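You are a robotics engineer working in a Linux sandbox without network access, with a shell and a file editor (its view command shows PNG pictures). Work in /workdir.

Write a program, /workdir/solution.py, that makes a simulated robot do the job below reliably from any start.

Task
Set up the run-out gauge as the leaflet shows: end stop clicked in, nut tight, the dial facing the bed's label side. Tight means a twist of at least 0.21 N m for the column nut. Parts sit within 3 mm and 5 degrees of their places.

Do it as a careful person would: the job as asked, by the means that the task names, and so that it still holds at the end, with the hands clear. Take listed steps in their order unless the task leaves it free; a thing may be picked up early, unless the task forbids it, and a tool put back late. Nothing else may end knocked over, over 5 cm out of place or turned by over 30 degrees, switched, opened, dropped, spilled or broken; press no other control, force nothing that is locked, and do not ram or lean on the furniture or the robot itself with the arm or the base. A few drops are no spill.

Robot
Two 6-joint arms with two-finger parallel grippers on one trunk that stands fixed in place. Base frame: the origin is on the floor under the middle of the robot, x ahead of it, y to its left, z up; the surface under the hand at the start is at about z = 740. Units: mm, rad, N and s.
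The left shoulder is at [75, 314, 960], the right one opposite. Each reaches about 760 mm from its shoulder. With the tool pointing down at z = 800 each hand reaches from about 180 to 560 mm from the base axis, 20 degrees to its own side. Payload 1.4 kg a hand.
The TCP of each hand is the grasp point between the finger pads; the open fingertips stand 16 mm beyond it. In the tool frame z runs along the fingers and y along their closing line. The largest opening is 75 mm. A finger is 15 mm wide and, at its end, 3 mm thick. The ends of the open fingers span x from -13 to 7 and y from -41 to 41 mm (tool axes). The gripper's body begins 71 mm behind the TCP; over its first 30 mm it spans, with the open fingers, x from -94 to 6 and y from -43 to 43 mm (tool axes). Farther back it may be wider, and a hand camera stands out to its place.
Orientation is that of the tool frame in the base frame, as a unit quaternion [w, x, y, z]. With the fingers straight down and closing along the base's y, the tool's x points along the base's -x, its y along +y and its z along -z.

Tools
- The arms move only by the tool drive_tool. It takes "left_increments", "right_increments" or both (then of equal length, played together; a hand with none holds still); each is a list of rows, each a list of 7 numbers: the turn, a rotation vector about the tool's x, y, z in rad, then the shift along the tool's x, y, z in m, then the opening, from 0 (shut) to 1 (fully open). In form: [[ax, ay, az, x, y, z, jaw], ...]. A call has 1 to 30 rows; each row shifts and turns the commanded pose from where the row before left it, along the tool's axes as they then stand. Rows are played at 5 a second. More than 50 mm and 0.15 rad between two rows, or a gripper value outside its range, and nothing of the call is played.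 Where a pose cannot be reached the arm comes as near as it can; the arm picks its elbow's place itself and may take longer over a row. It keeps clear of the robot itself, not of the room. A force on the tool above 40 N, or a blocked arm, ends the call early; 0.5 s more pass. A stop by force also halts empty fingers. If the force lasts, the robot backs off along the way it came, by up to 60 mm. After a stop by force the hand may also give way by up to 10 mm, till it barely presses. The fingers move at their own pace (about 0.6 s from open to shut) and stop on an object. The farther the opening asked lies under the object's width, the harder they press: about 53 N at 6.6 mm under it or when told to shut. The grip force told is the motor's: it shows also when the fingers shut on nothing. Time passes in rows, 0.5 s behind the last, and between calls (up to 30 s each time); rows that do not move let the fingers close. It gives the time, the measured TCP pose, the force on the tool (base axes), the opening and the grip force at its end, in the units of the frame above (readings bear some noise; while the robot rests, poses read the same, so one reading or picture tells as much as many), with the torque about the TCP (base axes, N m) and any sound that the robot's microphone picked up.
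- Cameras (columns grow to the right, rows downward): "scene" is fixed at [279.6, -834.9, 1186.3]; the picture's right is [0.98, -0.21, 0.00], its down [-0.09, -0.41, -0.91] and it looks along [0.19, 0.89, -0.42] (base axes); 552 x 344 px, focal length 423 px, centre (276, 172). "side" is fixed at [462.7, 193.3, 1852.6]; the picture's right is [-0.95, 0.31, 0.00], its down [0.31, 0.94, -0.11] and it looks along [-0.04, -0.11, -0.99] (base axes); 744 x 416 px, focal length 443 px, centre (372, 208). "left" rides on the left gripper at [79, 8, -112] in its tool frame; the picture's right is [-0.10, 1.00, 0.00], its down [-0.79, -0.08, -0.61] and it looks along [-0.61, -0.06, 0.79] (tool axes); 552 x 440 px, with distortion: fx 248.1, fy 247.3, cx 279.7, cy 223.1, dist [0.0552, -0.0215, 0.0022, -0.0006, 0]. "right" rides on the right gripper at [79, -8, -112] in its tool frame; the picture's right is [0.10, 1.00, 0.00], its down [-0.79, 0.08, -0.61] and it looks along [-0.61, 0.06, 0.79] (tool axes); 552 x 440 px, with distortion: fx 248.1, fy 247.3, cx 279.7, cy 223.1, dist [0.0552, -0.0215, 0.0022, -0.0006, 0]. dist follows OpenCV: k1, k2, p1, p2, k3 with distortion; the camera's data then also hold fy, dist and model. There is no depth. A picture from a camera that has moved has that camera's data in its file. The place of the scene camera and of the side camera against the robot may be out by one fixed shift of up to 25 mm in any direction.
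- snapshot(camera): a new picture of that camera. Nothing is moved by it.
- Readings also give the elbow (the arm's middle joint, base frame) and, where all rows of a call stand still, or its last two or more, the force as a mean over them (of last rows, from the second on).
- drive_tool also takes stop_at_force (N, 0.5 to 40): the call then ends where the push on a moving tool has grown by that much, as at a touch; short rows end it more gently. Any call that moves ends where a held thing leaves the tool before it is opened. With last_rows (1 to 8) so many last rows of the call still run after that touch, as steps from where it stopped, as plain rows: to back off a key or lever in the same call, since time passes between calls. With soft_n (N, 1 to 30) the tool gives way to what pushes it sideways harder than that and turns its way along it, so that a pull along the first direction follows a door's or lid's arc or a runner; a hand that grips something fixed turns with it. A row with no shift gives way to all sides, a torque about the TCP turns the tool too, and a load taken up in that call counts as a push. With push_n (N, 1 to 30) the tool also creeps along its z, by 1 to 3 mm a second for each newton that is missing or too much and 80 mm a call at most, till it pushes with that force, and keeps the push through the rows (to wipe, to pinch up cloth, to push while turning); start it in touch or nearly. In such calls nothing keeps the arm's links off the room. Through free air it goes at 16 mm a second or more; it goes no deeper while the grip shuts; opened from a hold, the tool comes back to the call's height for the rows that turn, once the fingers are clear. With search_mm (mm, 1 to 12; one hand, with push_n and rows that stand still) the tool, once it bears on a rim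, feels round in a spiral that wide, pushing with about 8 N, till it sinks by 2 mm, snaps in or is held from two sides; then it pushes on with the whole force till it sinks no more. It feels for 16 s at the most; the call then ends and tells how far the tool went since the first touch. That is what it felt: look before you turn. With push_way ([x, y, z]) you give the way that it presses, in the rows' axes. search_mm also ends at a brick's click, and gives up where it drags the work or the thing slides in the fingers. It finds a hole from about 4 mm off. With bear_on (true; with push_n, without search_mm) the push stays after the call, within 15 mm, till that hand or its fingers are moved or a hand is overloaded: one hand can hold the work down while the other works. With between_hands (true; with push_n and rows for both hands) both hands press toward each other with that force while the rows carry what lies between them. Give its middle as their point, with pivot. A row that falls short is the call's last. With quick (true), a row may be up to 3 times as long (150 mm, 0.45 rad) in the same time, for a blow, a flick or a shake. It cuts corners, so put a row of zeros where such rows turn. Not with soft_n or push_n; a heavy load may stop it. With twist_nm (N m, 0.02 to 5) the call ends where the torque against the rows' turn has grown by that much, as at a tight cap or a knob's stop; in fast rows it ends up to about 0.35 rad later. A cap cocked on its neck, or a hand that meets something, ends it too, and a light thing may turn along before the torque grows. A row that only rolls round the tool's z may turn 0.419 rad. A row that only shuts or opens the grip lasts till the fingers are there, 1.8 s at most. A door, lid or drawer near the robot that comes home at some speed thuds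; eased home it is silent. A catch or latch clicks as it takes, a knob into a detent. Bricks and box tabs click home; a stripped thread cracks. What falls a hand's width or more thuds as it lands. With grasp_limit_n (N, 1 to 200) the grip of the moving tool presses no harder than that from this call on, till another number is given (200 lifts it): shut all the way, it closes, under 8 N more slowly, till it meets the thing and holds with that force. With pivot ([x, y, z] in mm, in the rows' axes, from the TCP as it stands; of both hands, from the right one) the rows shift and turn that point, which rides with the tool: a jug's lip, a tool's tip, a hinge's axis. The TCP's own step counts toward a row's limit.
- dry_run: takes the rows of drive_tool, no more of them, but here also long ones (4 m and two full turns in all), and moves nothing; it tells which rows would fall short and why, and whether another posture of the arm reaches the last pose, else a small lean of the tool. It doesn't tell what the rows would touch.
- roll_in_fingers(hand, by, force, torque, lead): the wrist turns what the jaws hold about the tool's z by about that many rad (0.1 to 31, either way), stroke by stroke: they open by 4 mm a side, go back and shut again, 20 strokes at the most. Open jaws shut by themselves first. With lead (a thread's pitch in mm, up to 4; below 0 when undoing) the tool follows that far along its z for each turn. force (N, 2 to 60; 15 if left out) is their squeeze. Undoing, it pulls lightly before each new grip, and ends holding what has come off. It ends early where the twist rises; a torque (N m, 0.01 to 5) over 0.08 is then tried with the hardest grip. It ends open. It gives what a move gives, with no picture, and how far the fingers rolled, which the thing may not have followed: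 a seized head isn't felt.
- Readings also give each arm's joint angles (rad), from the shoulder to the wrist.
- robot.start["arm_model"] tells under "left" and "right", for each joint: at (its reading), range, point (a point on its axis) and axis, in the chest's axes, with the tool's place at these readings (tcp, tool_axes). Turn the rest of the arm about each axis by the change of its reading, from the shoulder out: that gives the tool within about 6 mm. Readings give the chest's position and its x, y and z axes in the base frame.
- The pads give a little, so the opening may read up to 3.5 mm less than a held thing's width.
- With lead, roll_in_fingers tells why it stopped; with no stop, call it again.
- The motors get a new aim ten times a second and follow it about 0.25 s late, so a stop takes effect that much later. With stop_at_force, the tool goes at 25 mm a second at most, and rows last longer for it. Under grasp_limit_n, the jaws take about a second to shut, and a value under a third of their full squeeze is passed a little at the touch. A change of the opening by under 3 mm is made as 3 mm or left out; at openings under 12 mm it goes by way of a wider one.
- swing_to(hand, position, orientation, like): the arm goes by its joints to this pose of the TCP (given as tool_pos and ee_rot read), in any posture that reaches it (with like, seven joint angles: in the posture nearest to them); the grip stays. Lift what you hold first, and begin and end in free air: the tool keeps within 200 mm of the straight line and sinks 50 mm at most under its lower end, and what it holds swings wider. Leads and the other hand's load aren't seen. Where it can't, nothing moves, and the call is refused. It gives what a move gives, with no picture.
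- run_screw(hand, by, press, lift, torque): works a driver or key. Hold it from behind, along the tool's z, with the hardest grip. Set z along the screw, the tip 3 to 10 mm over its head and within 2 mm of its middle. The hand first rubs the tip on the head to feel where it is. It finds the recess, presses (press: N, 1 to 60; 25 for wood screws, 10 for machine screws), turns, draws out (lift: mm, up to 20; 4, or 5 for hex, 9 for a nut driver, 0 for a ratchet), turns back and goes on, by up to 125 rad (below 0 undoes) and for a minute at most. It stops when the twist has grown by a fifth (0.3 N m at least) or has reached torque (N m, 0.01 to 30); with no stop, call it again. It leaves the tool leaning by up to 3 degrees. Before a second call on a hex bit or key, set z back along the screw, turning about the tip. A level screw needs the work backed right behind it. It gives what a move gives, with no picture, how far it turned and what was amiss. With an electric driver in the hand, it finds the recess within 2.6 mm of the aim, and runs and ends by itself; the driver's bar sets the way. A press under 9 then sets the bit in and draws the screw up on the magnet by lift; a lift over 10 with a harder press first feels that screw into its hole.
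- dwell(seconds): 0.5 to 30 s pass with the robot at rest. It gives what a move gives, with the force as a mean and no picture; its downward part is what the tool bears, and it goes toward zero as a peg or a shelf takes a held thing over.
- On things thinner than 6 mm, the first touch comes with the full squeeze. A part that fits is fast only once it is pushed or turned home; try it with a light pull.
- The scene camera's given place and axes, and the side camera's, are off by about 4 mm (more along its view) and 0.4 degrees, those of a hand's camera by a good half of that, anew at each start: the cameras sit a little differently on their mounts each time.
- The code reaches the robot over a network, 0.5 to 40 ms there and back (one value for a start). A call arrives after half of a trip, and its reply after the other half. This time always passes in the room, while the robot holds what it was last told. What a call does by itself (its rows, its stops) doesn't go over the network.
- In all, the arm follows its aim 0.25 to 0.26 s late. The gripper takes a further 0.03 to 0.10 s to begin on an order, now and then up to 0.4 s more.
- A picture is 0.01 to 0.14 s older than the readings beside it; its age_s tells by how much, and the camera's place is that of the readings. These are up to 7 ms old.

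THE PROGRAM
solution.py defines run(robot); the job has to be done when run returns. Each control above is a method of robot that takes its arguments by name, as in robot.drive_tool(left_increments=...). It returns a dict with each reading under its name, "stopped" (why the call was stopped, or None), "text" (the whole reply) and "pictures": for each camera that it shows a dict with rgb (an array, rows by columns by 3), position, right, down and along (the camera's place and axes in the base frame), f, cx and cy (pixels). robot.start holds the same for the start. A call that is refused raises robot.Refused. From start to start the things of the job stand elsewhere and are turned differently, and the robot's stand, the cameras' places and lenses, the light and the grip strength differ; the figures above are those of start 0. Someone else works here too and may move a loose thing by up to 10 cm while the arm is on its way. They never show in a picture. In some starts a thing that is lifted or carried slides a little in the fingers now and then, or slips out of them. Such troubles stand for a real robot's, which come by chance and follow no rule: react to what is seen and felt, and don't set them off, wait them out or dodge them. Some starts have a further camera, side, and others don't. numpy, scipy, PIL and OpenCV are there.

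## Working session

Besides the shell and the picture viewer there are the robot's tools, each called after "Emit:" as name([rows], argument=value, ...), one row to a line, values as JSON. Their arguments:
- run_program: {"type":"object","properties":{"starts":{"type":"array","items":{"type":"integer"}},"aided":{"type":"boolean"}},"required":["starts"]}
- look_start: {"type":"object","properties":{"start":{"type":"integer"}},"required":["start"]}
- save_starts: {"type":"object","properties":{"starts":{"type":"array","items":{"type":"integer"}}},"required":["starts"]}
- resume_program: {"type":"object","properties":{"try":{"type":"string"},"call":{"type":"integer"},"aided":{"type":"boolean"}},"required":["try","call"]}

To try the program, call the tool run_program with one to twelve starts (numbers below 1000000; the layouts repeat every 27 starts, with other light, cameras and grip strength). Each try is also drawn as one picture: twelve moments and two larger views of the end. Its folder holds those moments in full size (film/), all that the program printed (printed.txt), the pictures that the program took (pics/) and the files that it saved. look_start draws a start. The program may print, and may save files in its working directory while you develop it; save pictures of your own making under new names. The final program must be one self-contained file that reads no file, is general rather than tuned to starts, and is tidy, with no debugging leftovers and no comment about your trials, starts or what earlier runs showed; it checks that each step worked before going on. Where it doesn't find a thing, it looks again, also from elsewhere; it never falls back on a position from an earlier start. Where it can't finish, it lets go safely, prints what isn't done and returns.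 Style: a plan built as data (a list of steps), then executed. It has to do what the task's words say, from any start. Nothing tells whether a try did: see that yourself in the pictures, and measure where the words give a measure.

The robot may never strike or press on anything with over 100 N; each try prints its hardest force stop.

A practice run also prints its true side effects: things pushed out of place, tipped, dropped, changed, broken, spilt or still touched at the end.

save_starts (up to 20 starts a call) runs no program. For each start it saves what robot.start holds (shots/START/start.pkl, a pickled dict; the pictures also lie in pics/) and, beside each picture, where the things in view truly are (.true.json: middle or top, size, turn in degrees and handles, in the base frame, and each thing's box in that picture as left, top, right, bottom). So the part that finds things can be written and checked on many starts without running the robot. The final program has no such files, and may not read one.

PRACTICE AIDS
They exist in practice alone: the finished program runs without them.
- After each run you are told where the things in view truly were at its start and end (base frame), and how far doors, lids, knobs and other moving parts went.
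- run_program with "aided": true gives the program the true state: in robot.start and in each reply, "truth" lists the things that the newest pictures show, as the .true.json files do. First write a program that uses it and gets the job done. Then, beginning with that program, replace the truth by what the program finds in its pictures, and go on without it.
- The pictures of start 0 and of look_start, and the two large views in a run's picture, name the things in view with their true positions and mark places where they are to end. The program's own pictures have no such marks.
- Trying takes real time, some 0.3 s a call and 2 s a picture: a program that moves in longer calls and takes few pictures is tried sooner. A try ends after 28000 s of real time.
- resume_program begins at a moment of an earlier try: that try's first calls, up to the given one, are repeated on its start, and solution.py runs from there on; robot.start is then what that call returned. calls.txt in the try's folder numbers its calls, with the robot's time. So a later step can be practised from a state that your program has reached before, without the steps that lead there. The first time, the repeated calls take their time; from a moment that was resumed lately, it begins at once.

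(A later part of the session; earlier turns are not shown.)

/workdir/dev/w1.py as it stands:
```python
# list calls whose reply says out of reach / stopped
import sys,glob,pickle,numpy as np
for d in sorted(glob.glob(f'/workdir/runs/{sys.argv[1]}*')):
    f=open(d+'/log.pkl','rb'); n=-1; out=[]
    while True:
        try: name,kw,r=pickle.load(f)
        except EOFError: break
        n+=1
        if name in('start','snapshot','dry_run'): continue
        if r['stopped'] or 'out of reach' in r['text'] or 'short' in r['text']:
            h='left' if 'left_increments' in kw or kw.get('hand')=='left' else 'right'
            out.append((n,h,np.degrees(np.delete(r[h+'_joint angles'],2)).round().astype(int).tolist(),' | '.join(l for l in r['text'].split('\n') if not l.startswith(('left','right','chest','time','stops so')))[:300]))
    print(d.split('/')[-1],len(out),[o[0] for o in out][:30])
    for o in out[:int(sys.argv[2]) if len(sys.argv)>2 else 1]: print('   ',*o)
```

Emit:
run_program(starts=[234,229,233,231,212,239,243,244,246,248,262,249])

```text
start 234: the program ran to its end; ended at 1063 s after 713 calls; force stops 0; side effects: none; picture: runs/038_start234/film.png
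truly, at the start (base frame, mm): gauge bed middle [484.0, 40.0, 763.0], turned -68.0 degrees; roller stand middle [351.0, 255.0, 760.0], turned -123.0 degrees; roller stand middle [351.0, 332.0, 760.0], turned 80.0 degrees; steel roller middle [450.0, 318.0, 775.0], turned -88.0 degrees; steel roller middle [496.0, 320.0, 775.0], turned -88.0 degrees; steel roller middle [542.0, 322.0, 775.0], turned -88.0 degrees; steel roller middle [588.0, 324.0, 775.0], turned -88.0 degrees; square column middle [580.0, -216.0, 808.0], turned -88.0 degrees; test bar middle [313.0, 9.0, 764.0], turned -96.0 degrees; dial arm middle [668.0, -209.0, 747.0], turned 146.0 degrees; small dial indicator middle [466.0, -248.0, 749.0], turned -140.0 degrees; brass end stop middle [577.0, -154.0, 805.0], turned -88.0 degrees; column nut middle [325.0, -156.0, 747.0], turned -110.0 degrees; nylon bar rest middle [313.0, 9.0, 753.0], turned -96.0 degrees; nylon gauge holder middle [580.0, -216.0, 761.0], turned -88.0 degrees; nylon roller holder middle [519.0, 321.0, 760.0], turned -88.0 degrees
truly, at the end (base frame, mm): gauge bed middle [484.0, 40.0, 763.0], turned -68.0 degrees; roller stand middle [491.0, -37.0, 778.0], turned 112.0 degrees; roller stand middle [436.0, 102.0, 778.0], turned 111.0 degrees; steel roller middle [451.0, 109.0, 793.0], turned -69.0 degrees; steel roller middle [420.0, 96.0, 793.0], turned -69.0 degrees; steel roller middle [506.0, -31.0, 793.0], turned -68.0 degrees; steel roller middle [475.0, -43.0, 793.0], turned -68.0 degrees; square column middle [516.0, 53.0, 812.0], turned -68.0 degrees; test bar middle [463.0, 33.0, 805.0], turned -68.0 degrees; dial arm middle [489.0, 43.0, 841.0], turned -70.0 degrees; small dial indicator middle [462.0, 33.0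, 860.0], turned -70.0 degrees; brass end stop middle [416.0, 152.0, 781.0], turned -34.0 degrees; column nut middle [516.0, 53.0, 855.0], turned -108.0 degrees; long spacer middle [410.0, -521.0, 751.0], turned -88.0 degrees; long spacer middle [413.0, -591.0, 751.0], turned -88.0 degrees; short spacer middle [479.0, -499.0, 746.0], turned -88.0 degrees
fit the dial arm: the dial arm is not where it was; trying again
DONE

start 229: the program ran to its end; ended at 958 s after 666 calls; force stops 0; side effects: none; picture: runs/038_start229/film.png
truly, at the start (base frame, mm): gauge bed middle [482.0, 115.0, 763.0], turned -85.0 degrees; roller stand middle [303.0, 260.0, 760.0], turned -29.0 degrees; roller stand middle [259.0, 398.0, 760.0], turned 82.0 degrees; steel roller middle [400.0, 340.0, 775.0], turned -90.0 degrees; steel roller middle [446.0, 340.0, 775.0], turned -90.0 degrees; steel roller middle [492.0, 341.0, 775.0], turned -90.0 degrees; steel roller middle [538.0, 341.0, 775.0], turned -90.0 degrees; square column middle [442.0, -164.0, 808.0], turned -97.0 degrees; test bar middle [322.0, 86.0, 764.0], turned -94.0 degrees; dial arm middle [688.0, -244.0, 747.0], turned -144.0 degrees; small dial indicator middle [332.0, -192.0, 749.0], turned 158.0 degrees; brass end stop middle [449.0, -103.0, 805.0], turned -97.0 degrees; column nut middle [531.0, -179.0, 747.0], turned -105.0 degrees; nylon roller holder middle [469.0, 340.0, 760.0], turned -90.0 degrees; long spacer middle [433.0, -491.0, 751.0], turned -83.0 degrees; nylon bar rest middle [322.0, 86.0, 753.0], turned -94.0 degrees
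truly, at the end (base frame, mm): gauge bed middle [482.0, 115.0, 763.0], turned -85.0 degrees; roller stand middle [467.0, 39.0, 778.0], turned -85.0 degrees; roller stand middle [454.0, 188.0, 778.0], turned 95.0 degrees; steel roller middle [471.0, 190.0, 793.0], turned -85.0 degrees; steel roller middle [437.0, 187.0, 793.0], turned -85.0 degrees; steel roller middle [483.0, 41.0, 793.0], turned -85.0 degrees; steel roller middle [450.0, 38.0, 793.0], turned -85.0 degrees; square column middle [517.0, 119.0, 812.0], turned -85.0 degrees; test bar middle [460.0, 115.0, 804.0], turned -85.0 degrees; dial arm middle [488.0, 116.0, 841.0], turned -85.0 degrees; small dial indicator middle [459.0, 114.0, 860.0], turned -85.0 degrees; brass end stop middle [449.0, 242.0, 781.0], turned -64.0 degrees; column nut middle [516.0, 119.0, 855.0], turned -80.0 degrees; long spacer middle [433.0, -491.0, 751.0], turned -83.0 degrees; nylon roller holder middle [469.0, 340.0, 760.0], turned -90.0 degrees; long spacer middle [441.0, -560.0, 751.0], turned -83.0 degrees
DONE

start 233: the program ran to its end; ended at 928 s after 649 calls; force stops 0; side effects: none; picture: runs/038_start233/film.png
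truly, at the start (base frame, mm): gauge bed middle [446.0, -41.0, 763.0], turned -96.0 degrees; roller stand middle [593.0, 217.0, 760.0], turned 8.0 degrees; roller stand middle [468.0, 306.0, 760.0], turned 168.0 degrees; steel roller middle [337.0, 212.0, 775.0], turned -86.0 degrees; steel roller middle [383.0, 215.0, 775.0], turned -86.0 degrees; steel roller middle [428.0, 218.0, 775.0], turned -86.0 degrees; steel roller middle [474.0, 220.0, 775.0], turned -86.0 degrees; square column middle [479.0, -322.0, 808.0], turned -89.0 degrees; test bar middle [331.0, -25.0, 764.0], turned -96.0 degrees; dial arm middle [601.0, 12.0, 747.0], turned -179.0 degrees; small dial indicator middle [595.0, -359.0, 749.0], turned -163.0 degrees; brass end stop middle [477.0, -260.0, 805.0], turned -89.0 degrees; column nut middle [258.0, -271.0, 747.0], turned 51.0 degrees; nylon bar rest middle [331.0, -25.0, 753.0], turned -96.0 degrees; nylon roller holder middle [406.0, 216.0, 760.0], turned -86.0 degrees; nylon gauge holder middle [479.0, -322.0, 761.0], turned -89.0 degrees
truly, at the end (base frame, mm): gauge bed middle [446.0, -41.0, 763.0], turned -96.0 degrees; roller stand middle [417.0, -113.0, 778.0], turned -96.0 degrees; roller stand middle [432.0, 36.0, 778.0], turned 84.0 degrees; steel roller middle [449.0, 35.0, 793.0], turned -96.0 degrees; steel roller middle [415.0, 38.0, 793.0], turned -96.0 degrees; steel roller middle [433.0, -115.0, 793.0], turned -96.0 degrees; steel roller middle [400.0, -112.0, 793.0], turned -96.0 degrees; square column middle [481.0, -45.0, 812.0], turned -96.0 degrees; test bar middle [424.0, -38.0, 804.0], turned -96.0 degrees; dial arm middle [452.0, -42.0, 841.0], turned -96.0 degrees; small dial indicator middle [423.0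, -39.0, 860.0], turned -96.0 degrees; brass end stop middle [437.0, 89.0, 781.0], turned -19.0 degrees; column nut middle [480.0, -45.0, 855.0], turned 80.0 degrees; long spacer middle [291.0, -560.0, 751.0], turned -97.0 degrees; short spacer middle [363.0, -549.0, 746.0], turned -97.0 degrees; long spacer middle [283.0, -630.0, 751.0], turned -97.0 degrees
DONE

start 231: the program ran to its end; ended at 1075 s after 741 calls; force stops 0; side effects: none; picture: runs/038_start231/film.png
truly, at the start (base frame, mm): gauge bed middle [478.0, 41.0, 763.0], turned -84.0 degrees; roller stand middle [380.0, 262.0, 760.0], turned 101.0 degrees; roller stand middle [688.0, 301.0, 760.0], turned 76.0 degrees; steel roller middle [459.0, 259.0, 775.0], turned -88.0 degrees; steel roller middle [505.0, 260.0, 775.0], turned -88.0 degrees; steel roller middle [551.0, 262.0, 775.0], turned -88.0 degrees; steel roller middle [597.0, 263.0, 775.0], turned -88.0 degrees; square column middle [628.0, -285.0, 808.0], turned -85.0 degrees; test bar middle [342.0, 43.0, 764.0], turned -104.0 degrees; dial arm middle [732.0, -283.0, 747.0], turned -174.0 degrees; small dial indicator middle [524.0, -187.0, 749.0], turned -176.0 degrees; brass end stop middle [623.0, -223.0, 805.0], turned -85.0 degrees; column nut middle [352.0, -116.0, 747.0], turned -85.0 degrees; long spacer middle [476.0, -564.0, 751.0], turned -83.0 degrees; long spacer middle [484.0, -634.0, 751.0], turned -83.0 degrees; short spacer middle [543.0, -536.0, 746.0], turned -83.0 degrees
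truly, at the end (base frame, mm): gauge bed middle [478.0, 41.0, 763.0], turned -84.0 degrees; roller stand middle [448.0, 113.0, 778.0], turned 96.0 degrees; roller stand middle [463.0, -36.0, 778.0], turned 96.0 degrees; steel roller middle [465.0, 115.0, 793.0], turned -84.0 degrees; steel roller middle [431.0, 112.0, 793.0], turned -84.0 degrees; steel roller middle [480.0, -35.0, 793.0], turned -84.0 degrees; steel roller middle [447.0, -37.0, 793.0], turned -84.0 degrees; square column middle [513.0, 45.0, 812.0], turned -84.0 degrees; test bar middle [456.0, 39.0, 805.0], turned -84.0 degrees; dial arm middle [484.0, 41.0, 841.0], turned -84.0 degrees; small dial indicator middle [455.0, 38.0, 860.0], turned -83.0 degrees; brass end stop middle [442.0, 166.0, 781.0], turned -33.0 degrees; column nut middle [512.0, 44.0, 855.0], turned -71.0 degrees; long spacer middle [476.0, -564.0, 751.0], turned -83.0 degrees; nylon roller holder middle [528.0, 262.0, 760.0], turned -88.0 degrees; short spacer middle [543.0, -536.0, 746.0], turned -83.0 degrees
fit the dial arm: the dial arm is not where it was; trying again
fit the dial: the dial does not sit in the fingers as it did; trying again
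fit the dial: the dial does not sit in the fingers as it did; trying again
DONE

start 212: the program ran to its end; ended at 1046 s after 675 calls; force stops 0; side effects: none; picture: runs/038_start212/film.png
truly, at the start (base frame, mm): gauge bed middle [378.0, 225.0, 763.0], turned 80.0 degrees; roller stand middle [302.0, 537.0, 760.0], turned 69.0 degrees; roller stand middle [209.0, 509.0, 760.0], turned -156.0 degrees; steel roller middle [277.0, 441.0, 775.0], turned -87.0 degrees; steel roller middle [323.0, 444.0, 775.0], turned -87.0 degrees; steel roller middle [369.0, 446.0, 775.0], turned -87.0 degrees; steel roller middle [415.0, 449.0, 775.0], turned -87.0 degrees; square column middle [523.0, -89.0, 808.0], turned -82.0 degrees; test bar middle [209.0, 252.0, 764.0], turned -95.0 degrees; dial arm middle [327.0, -75.0, 747.0], turned -33.0 degrees; small dial indicator middle [471.0, -55.0, 749.0], turned 167.0 degrees; brass end stop middle [515.0, -28.0, 805.0], turned -82.0 degrees; column nut middle [269.0, 5.0, 747.0], turned 121.0 degrees; nylon bar rest middle [209.0, 252.0, 753.0], turned -95.0 degrees; nylon roller holder middle [346.0, 445.0, 760.0], turned -87.0 degrees; nylon gauge holder middle [523.0, -89.0, 761.0], turned -82.0 degrees
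truly, at the end (base frame, mm): gauge bed middle [377.0, 225.0, 763.0], turned 81.0 degrees; roller stand middle [412.0, 295.0, 778.0], turned 80.0 degrees; roller stand middle [387.0, 147.0, 778.0], turned 80.0 degrees; steel roller middle [370.0, 150.0, 793.0], turned -100.0 degrees; steel roller middle [404.0, 145.0, 793.0], turned -100.0 degrees; steel roller middle [395.0, 298.0, 793.0], turned -100.0 degrees; steel roller middle [428.0, 292.0, 793.0], turned -100.0 degrees; square column middle [343.0, 231.0, 812.0], turned -10.0 degrees; test bar middle [399.0, 220.0, 804.0], turned -100.0 degrees; dial arm middle [372.0, 226.0, 841.0], turned 80.0 degrees; small dial indicator middle [400.0, 221.0, 860.0], turned 81.0 degrees; brass end stop middle [378.0, 95.0, 781.0], turned -90.0 degrees; column nut middle [343.0, 231.0, 855.0], turned 147.0 degrees; long spacer middle [316.0, -380.0, 751.0], turned -86.0 degrees; long spacer middle [321.0, -450.0, 751.0], turned -86.0 degrees; nylon roller holder middle [346.0, 445.0, 760.0], turned -87.0 degrees
DONE

start 239: the program ran to its end; ended at 1048 s after 690 calls; force stops 0; side effects: none; picture: runs/038_start239/film.png
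truly, at the start (base frame, mm): gauge bed middle [378.0, 225.0, 763.0], turned 80.0 degrees; roller stand middle [302.0, 537.0, 760.0], turned 69.0 degrees; roller stand middle [209.0, 509.0, 760.0], turned -156.0 degrees; steel roller middle [277.0, 441.0, 775.0], turned -87.0 degrees; steel roller middle [323.0, 444.0, 775.0], turned -87.0 degrees; steel roller middle [369.0, 446.0, 775.0], turned -87.0 degrees; steel roller middle [415.0, 449.0, 775.0], turned -87.0 degrees; square column middle [523.0, -89.0, 808.0], turned -82.0 degrees; test bar middle [209.0, 252.0, 764.0], turned -95.0 degrees; dial arm middle [327.0, -75.0, 747.0], turned -33.0 degrees; small dial indicator middle [471.0, -55.0, 749.0], turned 167.0 degrees; brass end stop middle [515.0, -28.0, 805.0], turned -82.0 degrees; column nut middle [269.0, 5.0, 747.0], turned 121.0 degrees; long spacer middle [316.0, -380.0, 751.0], turned -86.0 degrees; short spacer middle [384.0, -355.0, 746.0], turned -86.0 degrees; nylon roller holder middle [346.0, 445.0, 760.0], turned -87.0 degrees
truly, at the end (base frame, mm): gauge bed middle [378.0, 225.0, 763.0], turned 80.0 degrees; roller stand middle [411.0, 295.0, 778.0], turned 81.0 degrees; roller stand middle [387.0, 147.0, 778.0], turned 81.0 degrees; steel roller middle [370.0, 150.0, 793.0], turned -99.0 degrees; steel roller middle [403.0, 144.0, 793.0], turned -99.0 degrees; steel roller middle [395.0, 298.0, 793.0], turned -99.0 degrees; steel roller middle [428.0, 293.0, 793.0], turned -99.0 degrees; square column middle [343.0, 231.0, 812.0], turned -10.0 degrees; test bar middle [399.0, 221.0, 804.0], turned 81.0 degrees; dial arm middle [372.0, 226.0, 841.0], turned 80.0 degrees; small dial indicator middle [401.0, 221.0, 860.0],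 turned 81.0 degrees; brass end stop middle [378.0, 95.0, 781.0], turned -88.0 degrees; column nut middle [343.0, 231.0, 855.0], turned 122.0 degrees; long spacer middle [316.0, -380.0, 751.0], turned -86.0 degrees; long spacer middle [321.0, -450.0, 751.0], turned -86.0 degrees; nylon roller holder middle [346.0, 444.0, 760.0], turned -87.0 degrees
fit the first stand: the roller stand is not where it was; trying again
fit the test bar: the test bar is not where it was; trying again
fit the test bar: the left hand has not got to where it was sent; trying again
fit the test bar: the test bar has turned in the fingers; trying again
fit the test bar: the left hand has not got to where it was sent; trying again
fit the test bar: the test bar has turned in the fingers; trying again
DONE

start 243: the program ran to its end; ended at 949 s after 655 calls; force stops 0; side effects: none; picture: runs/038_start243/film.png
truly, at the start (base frame, mm): gauge bed middle [497.0, 118.0, 763.0], turned 91.0 degrees; roller stand middle [622.0, 320.0, 760.0], turned -115.0 degrees; roller stand middle [556.0, 424.0, 760.0], turned 101.0 degrees; steel roller middle [372.0, 329.0, 775.0], turned -92.0 degrees; steel roller middle [418.0, 328.0, 775.0], turned -92.0 degrees; steel roller middle [464.0, 326.0, 775.0], turned -92.0 degrees; steel roller middle [510.0, 324.0, 775.0], turned -92.0 degrees; square column middle [660.0, -135.0, 808.0], turned -96.0 degrees; test bar middle [355.0, 86.0, 764.0], turned -76.0 degrees; dial arm middle [453.0, -106.0, 747.0], turned 96.0 degrees; small dial indicator middle [526.0, -355.0, 749.0], turned 144.0 degrees; brass end stop middle [666.0, -73.0, 805.0], turned -96.0 degrees; column nut middle [465.0, -266.0, 747.0], turned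 81.0 degrees; nylon bar rest middle [355.0, 86.0, 753.0], turned -76.0 degrees; nylon roller holder middle [441.0, 327.0, 760.0], turned -92.0 degrees; nylon gauge holder middle [660.0, -135.0, 761.0], turned -96.0 degrees
truly, at the end (base frame, mm): gauge bed middle [497.0, 118.0, 763.0], turned 91.0 degrees; roller stand middle [518.0, 194.0, 778.0], turned -89.0 degrees; roller stand middle [520.0, 44.0, 778.0], turned 91.0 degrees; steel roller middle [503.0, 44.0, 793.0], turned -89.0 degrees; steel roller middle [537.0, 44.0, 793.0], turned -89.0 degrees; steel roller middle [501.0, 194.0, 793.0], turned -89.0 degrees; steel roller middle [535.0, 194.0, 793.0], turned -89.0 degrees; square column middle [462.0, 118.0, 812.0], turned 1.0 degrees; test bar middle [519.0, 118.0, 804.0], turned 91.0 degrees; dial arm middle [491.0, 119.0, 841.0], turned 91.0 degrees; small dial indicator middle [521.0, 119.0, 860.0], turned 90.0 degrees; brass end stop middle [521.0, -10.0, 781.0], turned -80.0 degrees; column nut middle [463.0, 118.0, 855.0], turned 135.0 degrees; nylon roller holder middle [440.0, 327.0, 760.0], turned -92.0 degrees; long spacer middle [433.0, -492.0, 751.0], turned -89.0 degrees; long spacer middle [435.0, -562.0, 751.0], turned -89.0 degrees
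DONE

start 244: the program ran to its end; ended at 965 s after 670 calls; force stops 0; side effects: none; picture: runs/038_start244/film.png
truly, at the start (base frame, mm): gauge bed middle [492.0, 10.0, 763.0], turned -75.0 degrees; roller stand middle [367.0, 344.0, 760.0], turned 126.0 degrees; roller stand middle [575.0, 335.0, 760.0], turned -137.0 degrees; steel roller middle [450.0, 227.0, 775.0], turned -93.0 degrees; steel roller middle [496.0, 224.0, 775.0], turned -93.0 degrees; steel roller middle [542.0, 221.0, 775.0], turned -93.0 degrees; steel roller middle [588.0, 219.0, 775.0], turned -93.0 degrees; square column middle [576.0, -323.0, 808.0], turned -87.0 degrees; test bar middle [331.0, -70.0, 764.0], turned -62.0 degrees; dial arm middle [501.0, -282.0, 747.0], turned -20.0 degrees; small dial indicator middle [653.0, -210.0, 749.0], turned 13.0 degrees; brass end stop middle [574.0, -261.0, 805.0], turned -87.0 degrees; column nut middle [418.0, -306.0, 747.0], turned 24.0 degrees; nylon bar rest middle [331.0, -70.0, 753.0], turned -62.0 degrees; nylon roller holder middle [519.0, 223.0, 760.0], turned -93.0 degrees; nylon gauge holder middle [576.0, -323.0, 761.0], turned -87.0 degrees
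truly, at the end (base frame, mm): gauge bed middle [492.0, 10.0, 763.0], turned -75.0 degrees; roller stand middle [452.0, 77.0, 778.0], turned 105.0 degrees; roller stand middle [489.0, -68.0, 778.0], turned -76.0 degrees; steel roller middle [468.0, 81.0, 793.0], turned -75.0 degrees; steel roller middle [435.0, 72.0, 793.0], turned -75.0 degrees; steel roller middle [506.0, -64.0, 793.0], turned -76.0 degrees; steel roller middle [473.0, -72.0, 793.0], turned -76.0 degrees; square column middle [526.0, 19.0, 812.0], turned -75.0 degrees; test bar middle [470.0, 5.0, 805.0], turned -75.0 degrees; dial arm middle [498.0, 11.0, 841.0], turned -75.0 degrees; small dial indicator middle [469.0, 4.0, 860.0], turned -76.0 degrees; brass end stop middle [438.0, 129.0, 781.0], turned -42.0 degrees; column nut middle [525.0, 19.0, 855.0], turned 82.0 degrees; long spacer middle [407.0, -578.0, 751.0], turned -88.0 degrees; short spacer middle [476.0, -555.0, 746.0], turned -88.0 degrees; long spacer middle [410.0, -648.0, 751.0], turned -88.0 degrees
DONE

start 246: the program ran to its end; ended at 917 s after 628 calls; force stops 0; side effects: none; picture: runs/038_start246/film.png
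truly, at the start (base frame, mm): gauge bed middle [443.0, 79.0, 763.0], turned -81.0 degrees; roller stand middle [481.0, 448.0, 760.0], turned -8.0 degrees; roller stand middle [293.0, 236.0, 760.0], turned -113.0 degrees; steel roller middle [412.0, 282.0, 775.0], turned -81.0 degrees; steel roller middle [458.0, 290.0, 775.0], turned -81.0 degrees; steel roller middle [503.0, 297.0, 775.0], turned -81.0 degrees; steel roller middle [548.0, 305.0, 775.0], turned -81.0 degrees; square column middle [546.0, -205.0, 808.0], turned -70.0 degrees; test bar middle [306.0, 61.0, 764.0], turned -85.0 degrees; dial arm middle [354.0, -113.0, 747.0], turned -175.0 degrees; small dial indicator middle [416.0, -209.0, 749.0], turned -116.0 degrees; brass end stop middle [525.0, -146.0, 805.0], turned -70.0 degrees; column nut middle [300.0, -125.0, 747.0], turned 82.0 degrees; nylon bar rest middle [306.0, 61.0, 753.0], turned -85.0 degrees; nylon roller holder middle [480.0, 293.0, 760.0], turned -81.0 degrees; nylon gauge holder middle [546.0, -205.0, 761.0], turned -70.0 degrees
truly, at the end (base frame, mm): gauge bed middle [443.0, 79.0, 763.0], turned -81.0 degrees; roller stand middle [433.0, 2.0, 778.0], turned -81.0 degrees; roller stand middle [410.0, 150.0, 778.0], turned -81.0 degrees; steel roller middle [426.0, 153.0, 793.0], turned -81.0 degrees; steel roller middle [393.0, 148.0, 793.0], turned -81.0 degrees; steel roller middle [450.0, 5.0, 793.0], turned -81.0 degrees; steel roller middle [416.0, 0.0, 793.0], turned -81.0 degrees; square column middle [478.0, 85.0, 812.0], turned -82.0 degrees; test bar middle [421.0, 77.0, 805.0], turned -81.0 degrees; dial arm middle [449.0, 80.0, 841.0], turned -81.0 degrees; small dial indicator middle [420.0, 76.0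, 860.0], turned -80.0 degrees; brass end stop middle [401.0, 203.0, 781.0], turned -24.0 degrees; column nut middle [478.0, 85.0, 855.0], turned 91.0 degrees; long spacer middle [407.0, -509.0, 751.0], turned -85.0 degrees; long spacer middle [413.0, -579.0, 751.0], turned -85.0 degrees; short spacer middle [475.0, -483.0, 746.0], turned -85.0 degrees
fit the test bar: the test bar is not where it was; trying again
DONE

start 248: the program ran to its end; ended at 983 s after 673 calls; force stops 0; side effects: none; picture: runs/038_start248/film.png
truly, at the start (base frame, mm): gauge bed middle [531.0, 152.0, 763.0], turned 79.0 degrees; roller stand middle [313.0, 351.0, 760.0], turned -97.0 degrees; roller stand middle [450.0, 513.0, 760.0], turned 19.0 degrees; steel roller middle [423.0, 396.0, 775.0], turned -85.0 degrees; steel roller middle [469.0, 400.0, 775.0], turned -85.0 degrees; steel roller middle [514.0, 403.0, 775.0], turned -85.0 degrees; steel roller middle [560.0, 407.0, 775.0], turned -85.0 degrees; square column middle [487.0, -151.0, 808.0], turned -113.0 degrees; test bar middle [350.0, 162.0, 764.0], turned -74.0 degrees; dial arm middle [624.0, -321.0, 747.0], turned -148.0 degrees; small dial indicator middle [344.0, -226.0, 749.0], turned -70.0 degrees; brass end stop middle [511.0, -94.0, 805.0], turned -113.0 degrees; column nut middle [350.0, 1.0, 747.0], turned 90.0 degrees; long spacer middle [413.0, -428.0, 751.0], turned -85.0 degrees; long spacer middle [419.0, -498.0, 751.0], turned -85.0 degrees; short spacer middle [482.0, -402.0, 746.0], turned -85.0 degrees
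truly, at the end (base frame, mm): gauge bed middle [531.0, 152.0, 763.0], turned 79.0 degrees; roller stand middle [539.0, 74.0, 778.0], turned -101.0 degrees; roller stand middle [567.0, 222.0, 778.0], turned -101.0 degrees; steel roller middle [523.0, 78.0, 793.0], turned -101.0 degrees; steel roller middle [555.0, 70.0, 793.0], turned -101.0 degrees; steel roller middle [550.0, 224.0, 793.0], turned -101.0 degrees; steel roller middle [584.0, 219.0, 793.0], turned -101.0 degrees; square column middle [497.0, 158.0, 812.0], turned -101.0 degrees; test bar middle [553.0, 147.0, 805.0], turned 79.0 degrees; dial arm middle [525.0, 153.0, 841.0], turned 79.0 degrees; small dial indicator middle [554.0, 147.0, 860.0], turned 80.0 degrees; brass end stop middle [529.0, 22.0, 781.0], turned -117.0 degrees; column nut middle [497.0, 158.0, 855.0], turned 106.0 degrees; long spacer middle [413.0, -428.0, 751.0], turned -85.0 degrees; long spacer middle [419.0, -498.0, 751.0], turned -85.0 degrees; short spacer middle [482.0, -402.0, 746.0], turned -85.0 degrees
fit the dial arm: the dial arm is not where it was; trying again
DONE

start 262: the program ran to its end; ended at 974 s after 679 calls; force stops 0; side effects: none; picture: runs/038_start262/film.png
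truly, at the start (base frame, mm): gauge bed middle [435.0, -2.0, 763.0], turned -79.0 degrees; roller stand middle [283.0, 239.0, 760.0], turned -16.0 degrees; roller stand middle [467.0, 349.0, 760.0], turned 118.0 degrees; steel roller middle [400.0, 224.0, 775.0], turned -87.0 degrees; steel roller middle [446.0, 227.0, 775.0], turned -87.0 degrees; steel roller middle [492.0, 229.0, 775.0], turned -87.0 degrees; steel roller middle [538.0, 231.0, 775.0], turned -87.0 degrees; square column middle [456.0, -315.0, 808.0], turned -121.0 degrees; test bar middle [294.0, -22.0, 764.0], turned -86.0 degrees; dial arm middle [238.0, -209.0, 747.0], turned -7.0 degrees; small dial indicator middle [330.0, -431.0, 749.0], turned -27.0 degrees; brass end stop middle [488.0, -262.0, 805.0], turned -121.0 degrees; column nut middle [263.0, -370.0, 747.0], turned -176.0 degrees; nylon bar rest middle [294.0, -22.0, 753.0], turned -86.0 degrees; nylon roller holder middle [469.0, 228.0, 760.0], turned -87.0 degrees; nylon gauge holder middle [456.0, -315.0, 761.0], turned -121.0 degrees
truly, at the end (base frame, mm): gauge bed middle [436.0, -2.0, 763.0], turned -79.0 degrees; roller stand middle [400.0, 67.0, 778.0], turned -80.0 degrees; roller stand middle [428.0, -80.0, 778.0], turned 101.0 degrees; steel roller middle [416.0, 71.0, 793.0], turned -79.0 degrees; steel roller middle [383.0, 64.0, 793.0], turned -79.0 degrees; steel roller middle [445.0, -77.0, 793.0], turned -79.0 degrees; steel roller middle [412.0, -83.0, 793.0], turned -79.0 degrees; square column middle [470.0, 4.0, 812.0], turned -79.0 degrees; test bar middle [414.0, -5.0, 805.0], turned -79.0 degrees; dial arm middle [441.0, -1.0, 841.0], turned -80.0 degrees; small dial indicator middle [413.0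, -6.0, 860.0], turned -79.0 degrees; brass end stop middle [390.0, 120.0, 781.0], turned -105.0 degrees; column nut middle [469.0, 4.0, 855.0], turned -33.0 degrees; long spacer middle [322.0, -541.0, 751.0], turned -91.0 degrees; short spacer middle [393.0, -522.0, 746.0], turned -91.0 degrees; nylon gauge holder middle [456.0, -315.0, 761.0], turned -121.0 degrees
fit the test bar: the test bar is not where it was; trying again
DONE

start 249: the program ran to its end; ended at 1007 s after 706 calls; force stops 0; side effects: none; picture: runs/038_start249/film.png
truly, at the start (base frame, mm): gauge bed middle [458.0, -13.0, 763.0], turned -96.0 degrees; roller stand middle [499.0, 334.0, 760.0], turned 59.0 degrees; roller stand middle [414.0, 320.0, 760.0], turned 97.0 degrees; steel roller middle [406.0, 232.0, 775.0], turned -105.0 degrees; steel roller middle [451.0, 220.0, 775.0], turned -105.0 degrees; steel roller middle [495.0, 208.0, 775.0], turned -105.0 degrees; steel roller middle [540.0, 196.0, 775.0], turned -105.0 degrees; square column middle [557.0, -309.0, 808.0], turned -93.0 degrees; test bar middle [335.0, 40.0, 764.0], turned -90.0 degrees; dial arm middle [475.0, -269.0, 747.0], turned 162.0 degrees; small dial indicator middle [605.0, -150.0, 749.0], turned 90.0 degrees; brass end stop middle [560.0, -247.0, 805.0], turned -93.0 degrees; column nut middle [673.0, -337.0, 747.0], turned 20.0 degrees; nylon gauge holder middle [557.0, -309.0, 761.0], turned -93.0 degrees; nylon bar rest middle [335.0, 40.0, 753.0], turned -90.0 degrees; nylon roller holder middle [473.0, 214.0, 760.0], turned -105.0 degrees
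truly, at the end (base frame, mm): gauge bed middle [458.0, -13.0, 763.0], turned -96.0 degrees; roller stand middle [429.0, -86.0, 778.0], turned 84.0 degrees; roller stand middle [444.0, 64.0, 778.0], turned 84.0 degrees; steel roller middle [460.0, 62.0, 793.0], turned -96.0 degrees; steel roller middle [427.0, 66.0, 793.0], turned -96.0 degrees; steel roller middle [445.0, -87.0, 793.0], turned -96.0 degrees; steel roller middle [412.0, -84.0, 793.0], turned -96.0 degrees; square column middle [493.0, -16.0, 812.0], turned -6.0 degrees; test bar middle [436.0, -10.0, 804.0], turned -96.0 degrees; dial arm middle [464.0, -13.0, 841.0], turned -96.0 degrees; small dial indicator middle [435.0, -10.0, 860.0], turned -95.0 degrees; brass end stop middle [449.0, 117.0, 781.0], turned -21.0 degrees; column nut middle [492.0, -16.0, 855.0], turned 25.0 degrees; long spacer middle [364.0, -585.0, 751.0], turned -93.0 degrees; short spacer middle [434.0, -568.0, 746.0], turned -93.0 degrees; long spacer middle [360.0, -655.0, 751.0], turned -93.0 degrees
fit the column: the column does not sit in the fingers as it did; trying again
fit the column: the column has turned in the fingers; trying again
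fit the column: the column has turned in the fingers; trying again
fit the test bar: the test bar is not where it was; trying again
DONE
```

```bash
cd /workdir && cp /tmp/final_034.py solution.py; rm -rf /tmp/src_038; cp -r src /tmp/src_038
echo 231; sed -n '/## step 14/,/## step 15/p' runs/038_start231/notes.txt | grep -v peck | awk '/carry fit/{p=1} p' | cut -c1-80 | head -30; echo 239;  sed -n '/## step 10/,/## step 11/p' runs/038_start239/notes.txt | grep -v peck | awk '/held, off/{p=1} p' | cut -c1-90 | head -34; python dev/w1.py 038_start239 3 | cut -c1-200; echo 249;  sed -n '/## step 9/,/## step 10/p' runs/038_start249/notes.txt | grep -v peck | awk '/held, off/{p=1} p' | cut -c1-90 | head -34
```

```text
231
 660 carry fit 2.58
 662    see r dial 0.61/0.95 d4.1
 665    see r arm 0.63/0.68 d0.4 dial 0.61/0.96 d0.5
 666    see l arm 0.86/0.74 d2.2 dial 0.34/0.67 d2.1
 668    see r arm 0.69/0.79 d1.5 dial 0.59/0.96 d0.4
 669    see l arm 0.89/0.75 d0.8 dial 0.26/0.68 d0.7
 669 TROUBLE fit the dial the dial does not sit in the fingers as it did
 672 carry fit 4.46
 675    see r dial 0.61/0.96 d0.5
 678    see r arm 0.68/0.68 d0.3 dial 0.61/0.96 d0.2
 679    see l arm 0.89/0.70 d2.6 dial 0.35/0.67 d1.8
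 681    see r arm 0.72/0.79 d0.7 dial 0.60/0.96 d0.1
 682    see l arm 0.89/0.72 d0.9 dial 0.28/0.68 d1.3
 682 TROUBLE fit the dial the dial does not sit in the fingers as it did
 685 carry fit 6.56
 688    see r dial 0.61/0.96 d1.3
 691    see r arm 0.69/0.69 d0.3 dial 0.61/0.96 d0.2
 692 wider dial 0.22 0.65 2.09
 692    see l arm 0.77/0.85 d2.3 dial 0.65/0.57 d7.4
 694    see r arm 0.68/0.81 d0.9 dial 0.64/0.95 d0.7
 695    see l arm 0.78/0.84 d1.1 dial 0.70/0.55 d0.8
 695 hover [4.3 0.6 40.4 -0.2 -0.5 -0.1]
 707    see r arm 0.44/0.74 d1.2 dial 0.67/0.95 d5.4
 708    see l arm 0.40/0.72 d0.7 dial 0.70/0.79 d1.9
 708 confirm 0.92 2.25 [0.7 0.7] [-0.0 -1.1 0.7 1.9 -0.4 1.1]
 708 == state 15 call 708 real 2206s
 708 ## step 15 check the gauge
239
 332 held, off plan [12.7 -7.1 7.7 -16.3 -24.9 0.0] opening 8.00
 332 carry fit 1.18
 333 miss left 15.45 2.93
 334 TROUBLE fit the test bar the left hand has not got to where it was sent
 336 carry fit 1.22
 338 miss left 11.37 2.13
 339    see l bar 0.50/0.46 d10.2
 340 wider test bar 0.53 0.64 2.87
 340    see l bed 0.58/0.46 d0.6 bar 0.64/0.47 d77.2
 340 TROUBLE fit the test bar the test bar has turned in the fingers
 343 carry fit 1.44
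 344 miss left 20.07 4.56
 345 TROUBLE fit the test bar the left hand has not got to where it was sent
 347 carry fit 1.48
 350 slid in the fingers 84.30 0.60 0.85
 350    see l bar 0.64/0.53 d84.7
 350 TROUBLE fit the test bar the test bar has turned in the fingers
 353 carry fit 1.86
 355    see l bar 0.79/0.53 d7.7
 356    see l bed 0.68/0.45 d0.5 bar 0.79/0.55 d8.2
 358    see l bed 0.68/0.46 d0.9 bar 0.79/0.54 d7.6
 358 hover [-15.4 10.9 7.0 0.0 0.1 0.5]
 362 slid [1.6 0.0 -7.7 -0.1 0.1 0.0]
 366    see l bed 0.70/0.40 d1.3 bar 0.91/0.76 d3.0
 366 confirm 0.14 0.07 [0.9] [1.8 -0.3 -5.1 -0.1 0.0 -0.1]
 366 == state 11 call 366 real 1074s
 366 ## step 11 fit the dial arm
038_start239 0 []
249
 273 held, off plan [0.1 0.3 0.8 0.4 0.0 0.4] opening 18.70
 273 carry fit 0.94
 275    see r column 0.64/0.77 d0.3
 278    see r bed 0.81/0.33 d1.0 column 0.61/0.79 d0.1
 279    see l bed 0.57/0.20 d5.1 column 0.70/0.56 d3.9
 281    see r bed 0.70/0.32 d2.0 column 0.70/0.76 d0.1
 282    see l bed 0.59/0.20 d1.0 column 0.24/0.55 d0.4
 282 TROUBLE fit the column the column does not sit in the fingers as it did
 285 carry fit 1.01
 288 slid in the fingers 28.21 0.50 0.63
 288    see r column 0.66/0.79 d28.3
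 288 TROUBLE fit the column the column has turned in the fingers
 290 carry fit 2.49
 292 slid in the fingers 29.30 0.56 0.69
 292    see r column 0.70/0.81 d29.2
 292 TROUBLE fit the column the column has turned in the fingers
 294 carry fit 3.63
 296    see r column 0.60/0.82 d0.7
 299    see r bed 0.76/0.53 d0.7 column 0.57/0.81 d0.1
 300    see l bed 0.80/0.58 d3.8 column 0.68/0.48 d3.7
 302    see r bed 0.72/0.52 d1.6 column 0.62/0.81 d0.2
 303    see l bed 0.81/0.57 d0.5 column 0.53/0.49 d0.7
 303 hover [1.5 1.2 30.8 -0.1 -0.0 -0.0]
 311    see r bed 0.73/0.49 d1.4 column 0.74/0.83 d1.7
 312    see l bed 0.77/0.52 d0.7 column 0.61/0.77 d0.7
 312 confirm 0.20 0.60 [0.7 0.6] [-0.4 0.1 0.1 0.1 0.6 -0.1]
 312 == state 10 call 312 real 775s
 312 ## step 10 fit the test bar
```

```bash
cd /workdir && grep -B8 "^ 332 held" runs/038_start239/notes.txt | cut -c1-90; python - <<'E'
import cv2,glob,numpy as np
rows=[]
for r,ns in (('038_start231',(668,669,692)),('038_start239',(332,340,355)),('038_start249',(281,282,288))):
    ims=[]
    for n in ns:
        im=cv2.imread(f'runs/{r}/ov/{n:04d}.jpg')[150:570,290:810]; cv2.putText(im,r[-3:]+' %d'%n,(3,18),0,.6,(0,255,255),2); ims.append(im)
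    rows.append(np.hstack(ims))
cv2.imwrite('v/t.png',np.vstack(rows))
E
```

```text
 319   pin [201.4 252.3 764.4] [86.4 70.6 55.5] True
 319 pick test bar left cost 1.95 tilt 20 w 9.00 at [201.4 252.3 764.4]
 322    see l bar 0.70/0.81 d3.6
 324    see l bar 0.76/0.70 d14.8
 326    see l bar 0.78/0.62 d7.1
 329    see l bar 0.81/0.58 d10.5
 332 slid in the fingers 84.79 0.56 0.82
 332    see l bar 0.87/0.21 d73.7
 332 held, off plan [12.7 -7.1 7.7 -16.3 -24.9 0.0] opening 8.00
```

View /workdir/v/t.png

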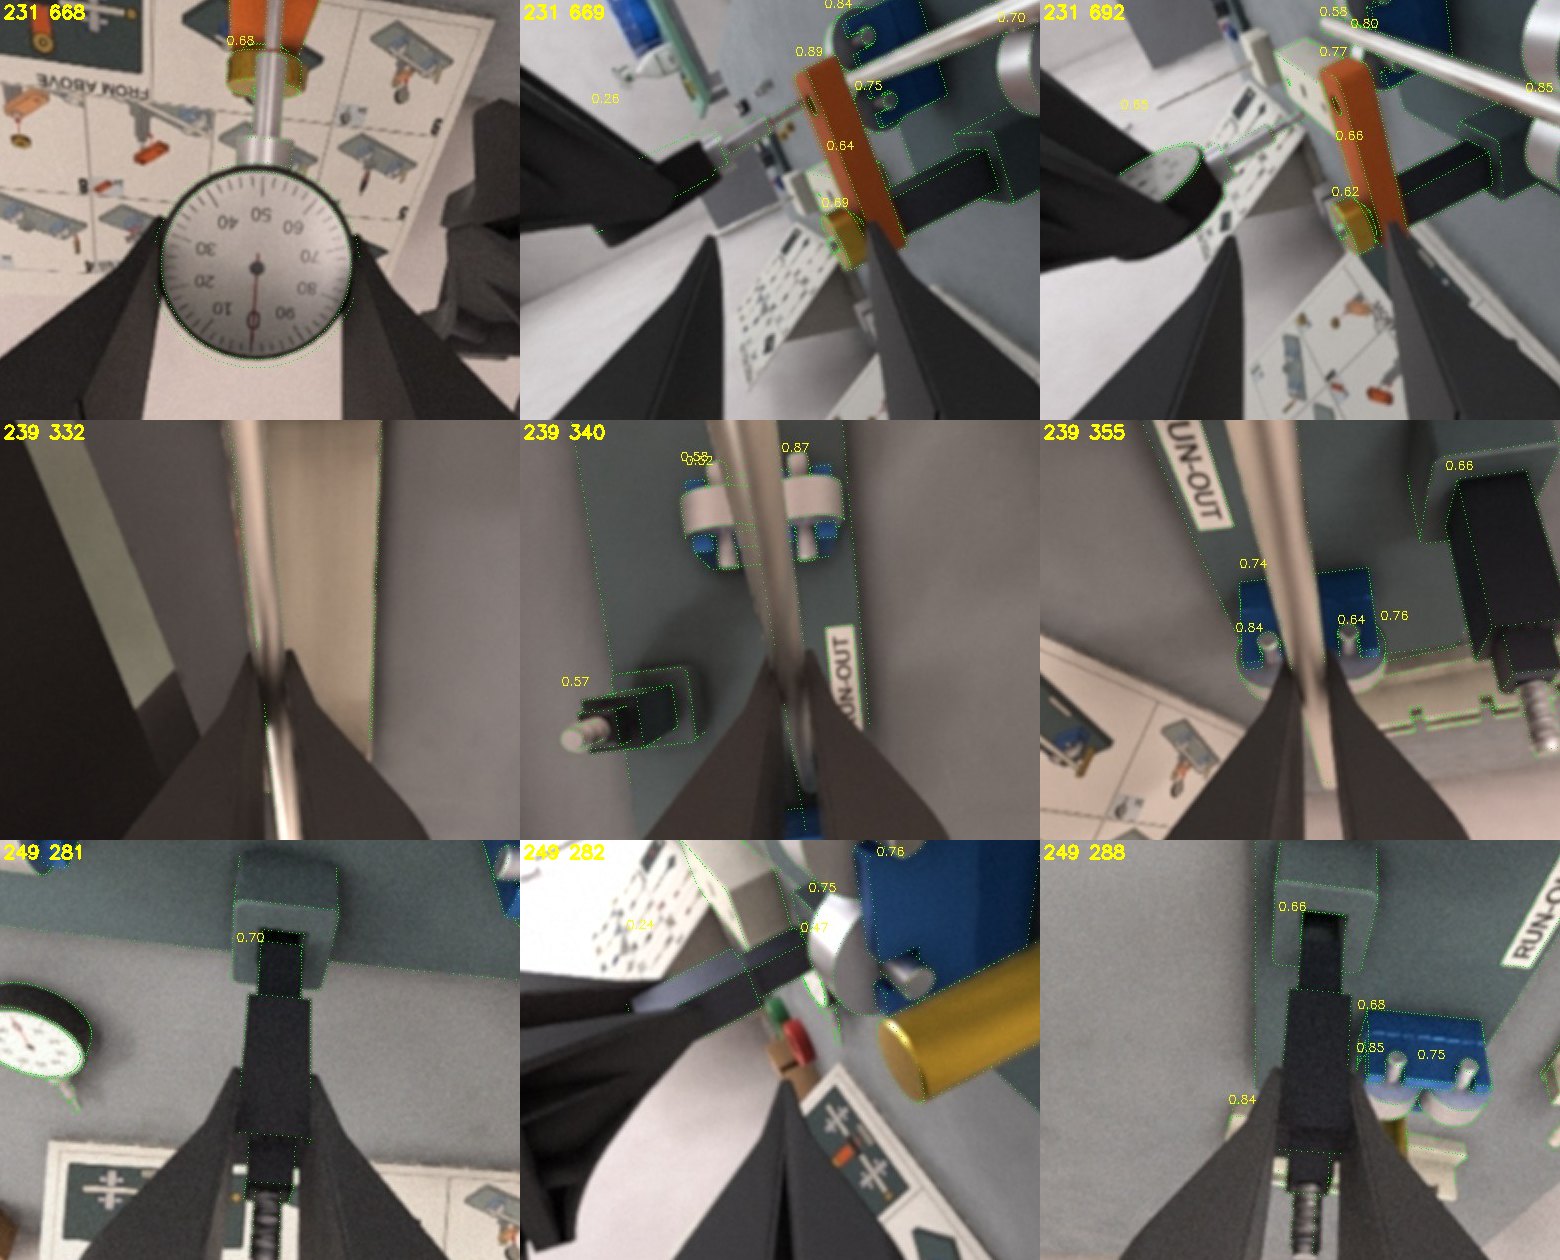

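```bash
cd /workdir && python dev/ov.py 038_start239 0,0,1104,880 x0.42 c3 322 329 332 339 350 355; sed -n '/## step 10/,/ 319 pick/p' runs/038_start239/notes.txt | cut -c1-90; grep -n "^BAR = " -A4 src/b_shape.py
```

```text
 303 ## step 10 fit the test bar
 303 pick test bar left cost 1.95 tilt 17 w 9.00 at [201.2 254.6 764.5]
 308    see l bar 0.44/0.83 d2.2
 308 TROUBLE fit the test bar the test bar is not where it was
 310 >> search
 313    see l rest 0.71/0.97 d2.3
 313 candidate [202.0 252.3 760.4] 0.53
 316    see l 
 316   pin [201.3 251.4 763.1] [84.0 70.0] True
 319    see l 
 319   pin [201.4 252.3 764.4] [86.4 70.6 55.5] True
 319 pick test bar left cost 1.95 tilt 20 w 9.00 at [201.4 252.3 764.4]
332:BAR = Kind('test bar', Shape(2.5).rod(9, -120, 120), ('steel',),
333-           (Grip(heights(0), X, 9), Grip(heights(32), X, 9, .5), Grip(heights(55), X, 9, 3)),
334-           combine(FLIP, spins(Z, 24)), (), (ALONG_X,))
335-DIAL_ARM = Kind('dial arm', Shape().block(26, 86, .7, 13.7, 5.5).bore(12.1, .7, 13.7, y=29)
336-                .bore(8, .7, 13.7, 4, y=-29), ('orange',),
```

View /workdir/v/t.png

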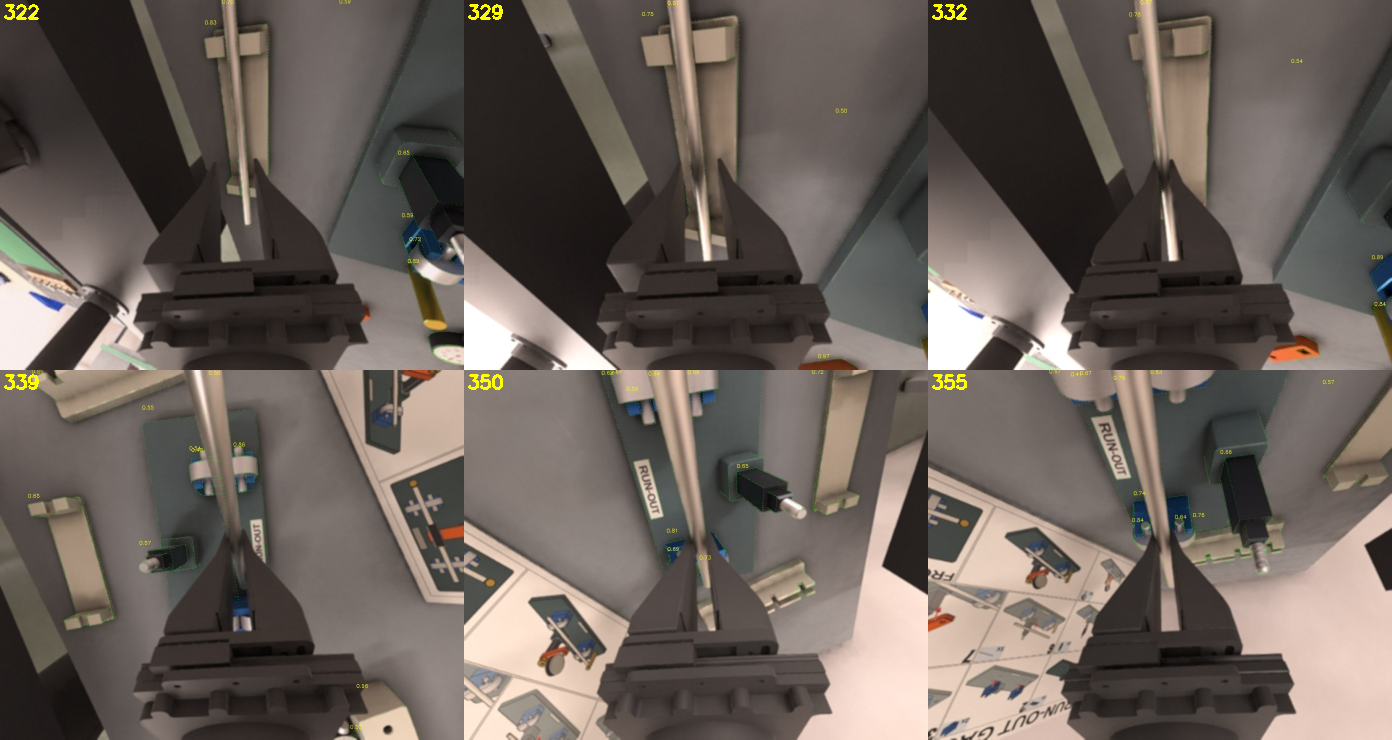

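```bash
cd /workdir && for f in runs/03[2378]_start*/notes.txt; do awk -v f=$(echo $f | sed 's/runs.//; s/_start/:/; s/.notes.txt//') '/ pick /{pk=$0; sub(/.* at /,"",pk); if(w){print w, "->", pk; w=""}} / see /{s=$4" "$5} />> (nudge|set_down|hand_over)/{pk=$3} /TROUBLE.*not where it was/{if(pk ~ /\[/) w=f" "$1" "s" "pk}' $f; done; echo; for f in runs/03[278]_start*/notes.txt; do awk '/pick test bar/{if(!n++){getline; while($2!="see") getline; printf "%s ", substr($5,1,4)}}' $f; done; echo;  for f in runs/03[278]_start*/notes.txt; do awk '/pick test bar/{p=1} p&&/held, off/{print $5,$6,$7,$8,$9,$12; p=0}' $f; done | paste -sd'|' | fold -w 200
```

```text
033:136 77 stand 0.12/1.00 [578.3 337.7 760.7] -> [605.7 290.5 760.8]
033:139 415 arm 0.01/1.00 [380.7 171.2 764.9] -> [432.8 -161.3 747.2]
037:204 24 stand 0.06/1.00 [368.5 264.0 760.7] -> [338.1 191.4 760.7]
037:229 794 dial 0.10/1.00 [328.4 -182.4 749.1] -> [351.5 -136.1 748.6]
038:234 344 arm 0.07/1.00 [664.7 -206.7 746.8] -> [718.0 -177.3 747.1]
038:239 27 stand 0.00/1.00 [201.8 508.4 760.7] -> [209.5 570.1 760.7]
038:239 308 bar 0.44/0.83 [201.2 254.6 764.5] -> [201.4 252.3 764.4]
038:246 293 bar 0.46/0.81 [314.3 62.8 763.7] -> [313.6 60.0 764.4]
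038:248 323 arm 0.02/1.00 [624.9 -324.6 746.9] -> [636.6 -273.7 747.2]
038:249 316 bar 0.45/0.86 [311.8 46.5 764.7] -> [311.9 42.9 764.9]
038:262 299 bar 0.41/0.85 [285.7 -27.3 765.0] -> [285.7 -29.2 764.8]

0.57 0.82 0.79 0.74 0.83 0.64 0.77 0.74 0.81 0.58 0.80 0.64 0.66 0.57 0.80 0.74 0.79 0.59 0.88 0.90 0.69 0.88 0.74 0.60 0.87 0.65 0.44 0.71 0.66 0.46 0.76 0.45 0.41 
[-1.3 -0.1 4.3 -0.2 -0.0 7.90|[-0.4 -0.2 0.6 -0.3 -0.6 8.00|[-1.3 0.2 0.1 -0.9 0.0 8.10|[-0.1 -0.1 -0.4 0.2 -0.1 7.90|[-0.3 -0.3 0.6 0.0 0.4 8.00|[-0.6 -0.7 -0.4 -0.2 0.2 8.00|[-0.6 0.3 0.8 0.3 -0.1 8
.00|[-0.9 0.6 0.8 -1.2 -0.0 8.10|[0.1 0.0 -0.0 -0.0 -0.1 8.10|[0.3 -0.2 -0.5 0.5 -0.2 7.90|[-0.2 -0.3 2.1 -0.7 -0.0 8.20|[0.5 0.4 0.3 -1.1 -0.3 8.20|[-2.0 0.6 0.5 -0.1 0.3 8.00|[0.6 -0.4 0.2 -0.9 -0.2
 8.00|[4.6 -0.7 0.4 -1.0 4.5 8.00|[-1.4 -0.0 0.8 0.4 -0.8 7.90|[1.2 -0.4 0.8 0.3 0.9 8.00|[0.8 -0.3 -0.0 -0.4 -0.8 8.00|[0.3 0.6 -0.5 -0.3 0.3 8.10|[-0.1 0.0 -0.4 0.4 -0.5 8.10|[0.3 -0.0 0.3 0.1 -0.1 
8.00|[-0.5 -0.2 0.0 -0.4 -0.4 8.20|[-0.4 0.2 -0.1 -0.3 0.3 8.00|[0.3 -0.3 -0.6 -0.4 -1.1 8.00|[-0.9 0.8 0.3 -0.4 0.1 8.10|[-1.2 0.1 0.4 0.6 -0.5 8.10|[0.5 -0.5 -1.5 -0.9 0.6 8.00|[12.7 -7.1 7.7 -16.3 
-24.9 8.00|[-1.8 -0.1 0.1 0.4 0.8 8.00|[-0.1 -0.1 -0.9 0.2 0.3 8.20|[-0.0 0.3 -1.6 -1.0 -0.6 7.90|[-0.4 -0.3 -0.5 -0.1 0.7 8.10|[0.8 -0.3 0.7 -0.0 -0.6 8.20|[-0.3 0.1 0.4 -0.0 -1.1 8.10
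```

```bash
cd /workdir && python - <<'E'
import cv2,glob,numpy as np
ims=[]
for r,n in (('239',308),('246',293),('249',316),('262',299)):
    im=cv2.imread(f'runs/038_start{r}/ov/{n:04d}.jpg')[0:600,420:700]; im=cv2.resize(im,None,fx=1.3,fy=1.3); cv2.putText(im,r+' %d'%n,(3,40),0,.6,(0,255,255),2); ims.append(im)
cv2.imwrite('v/t.png',np.hstack(ims))
E
```

```text
(no output)
```

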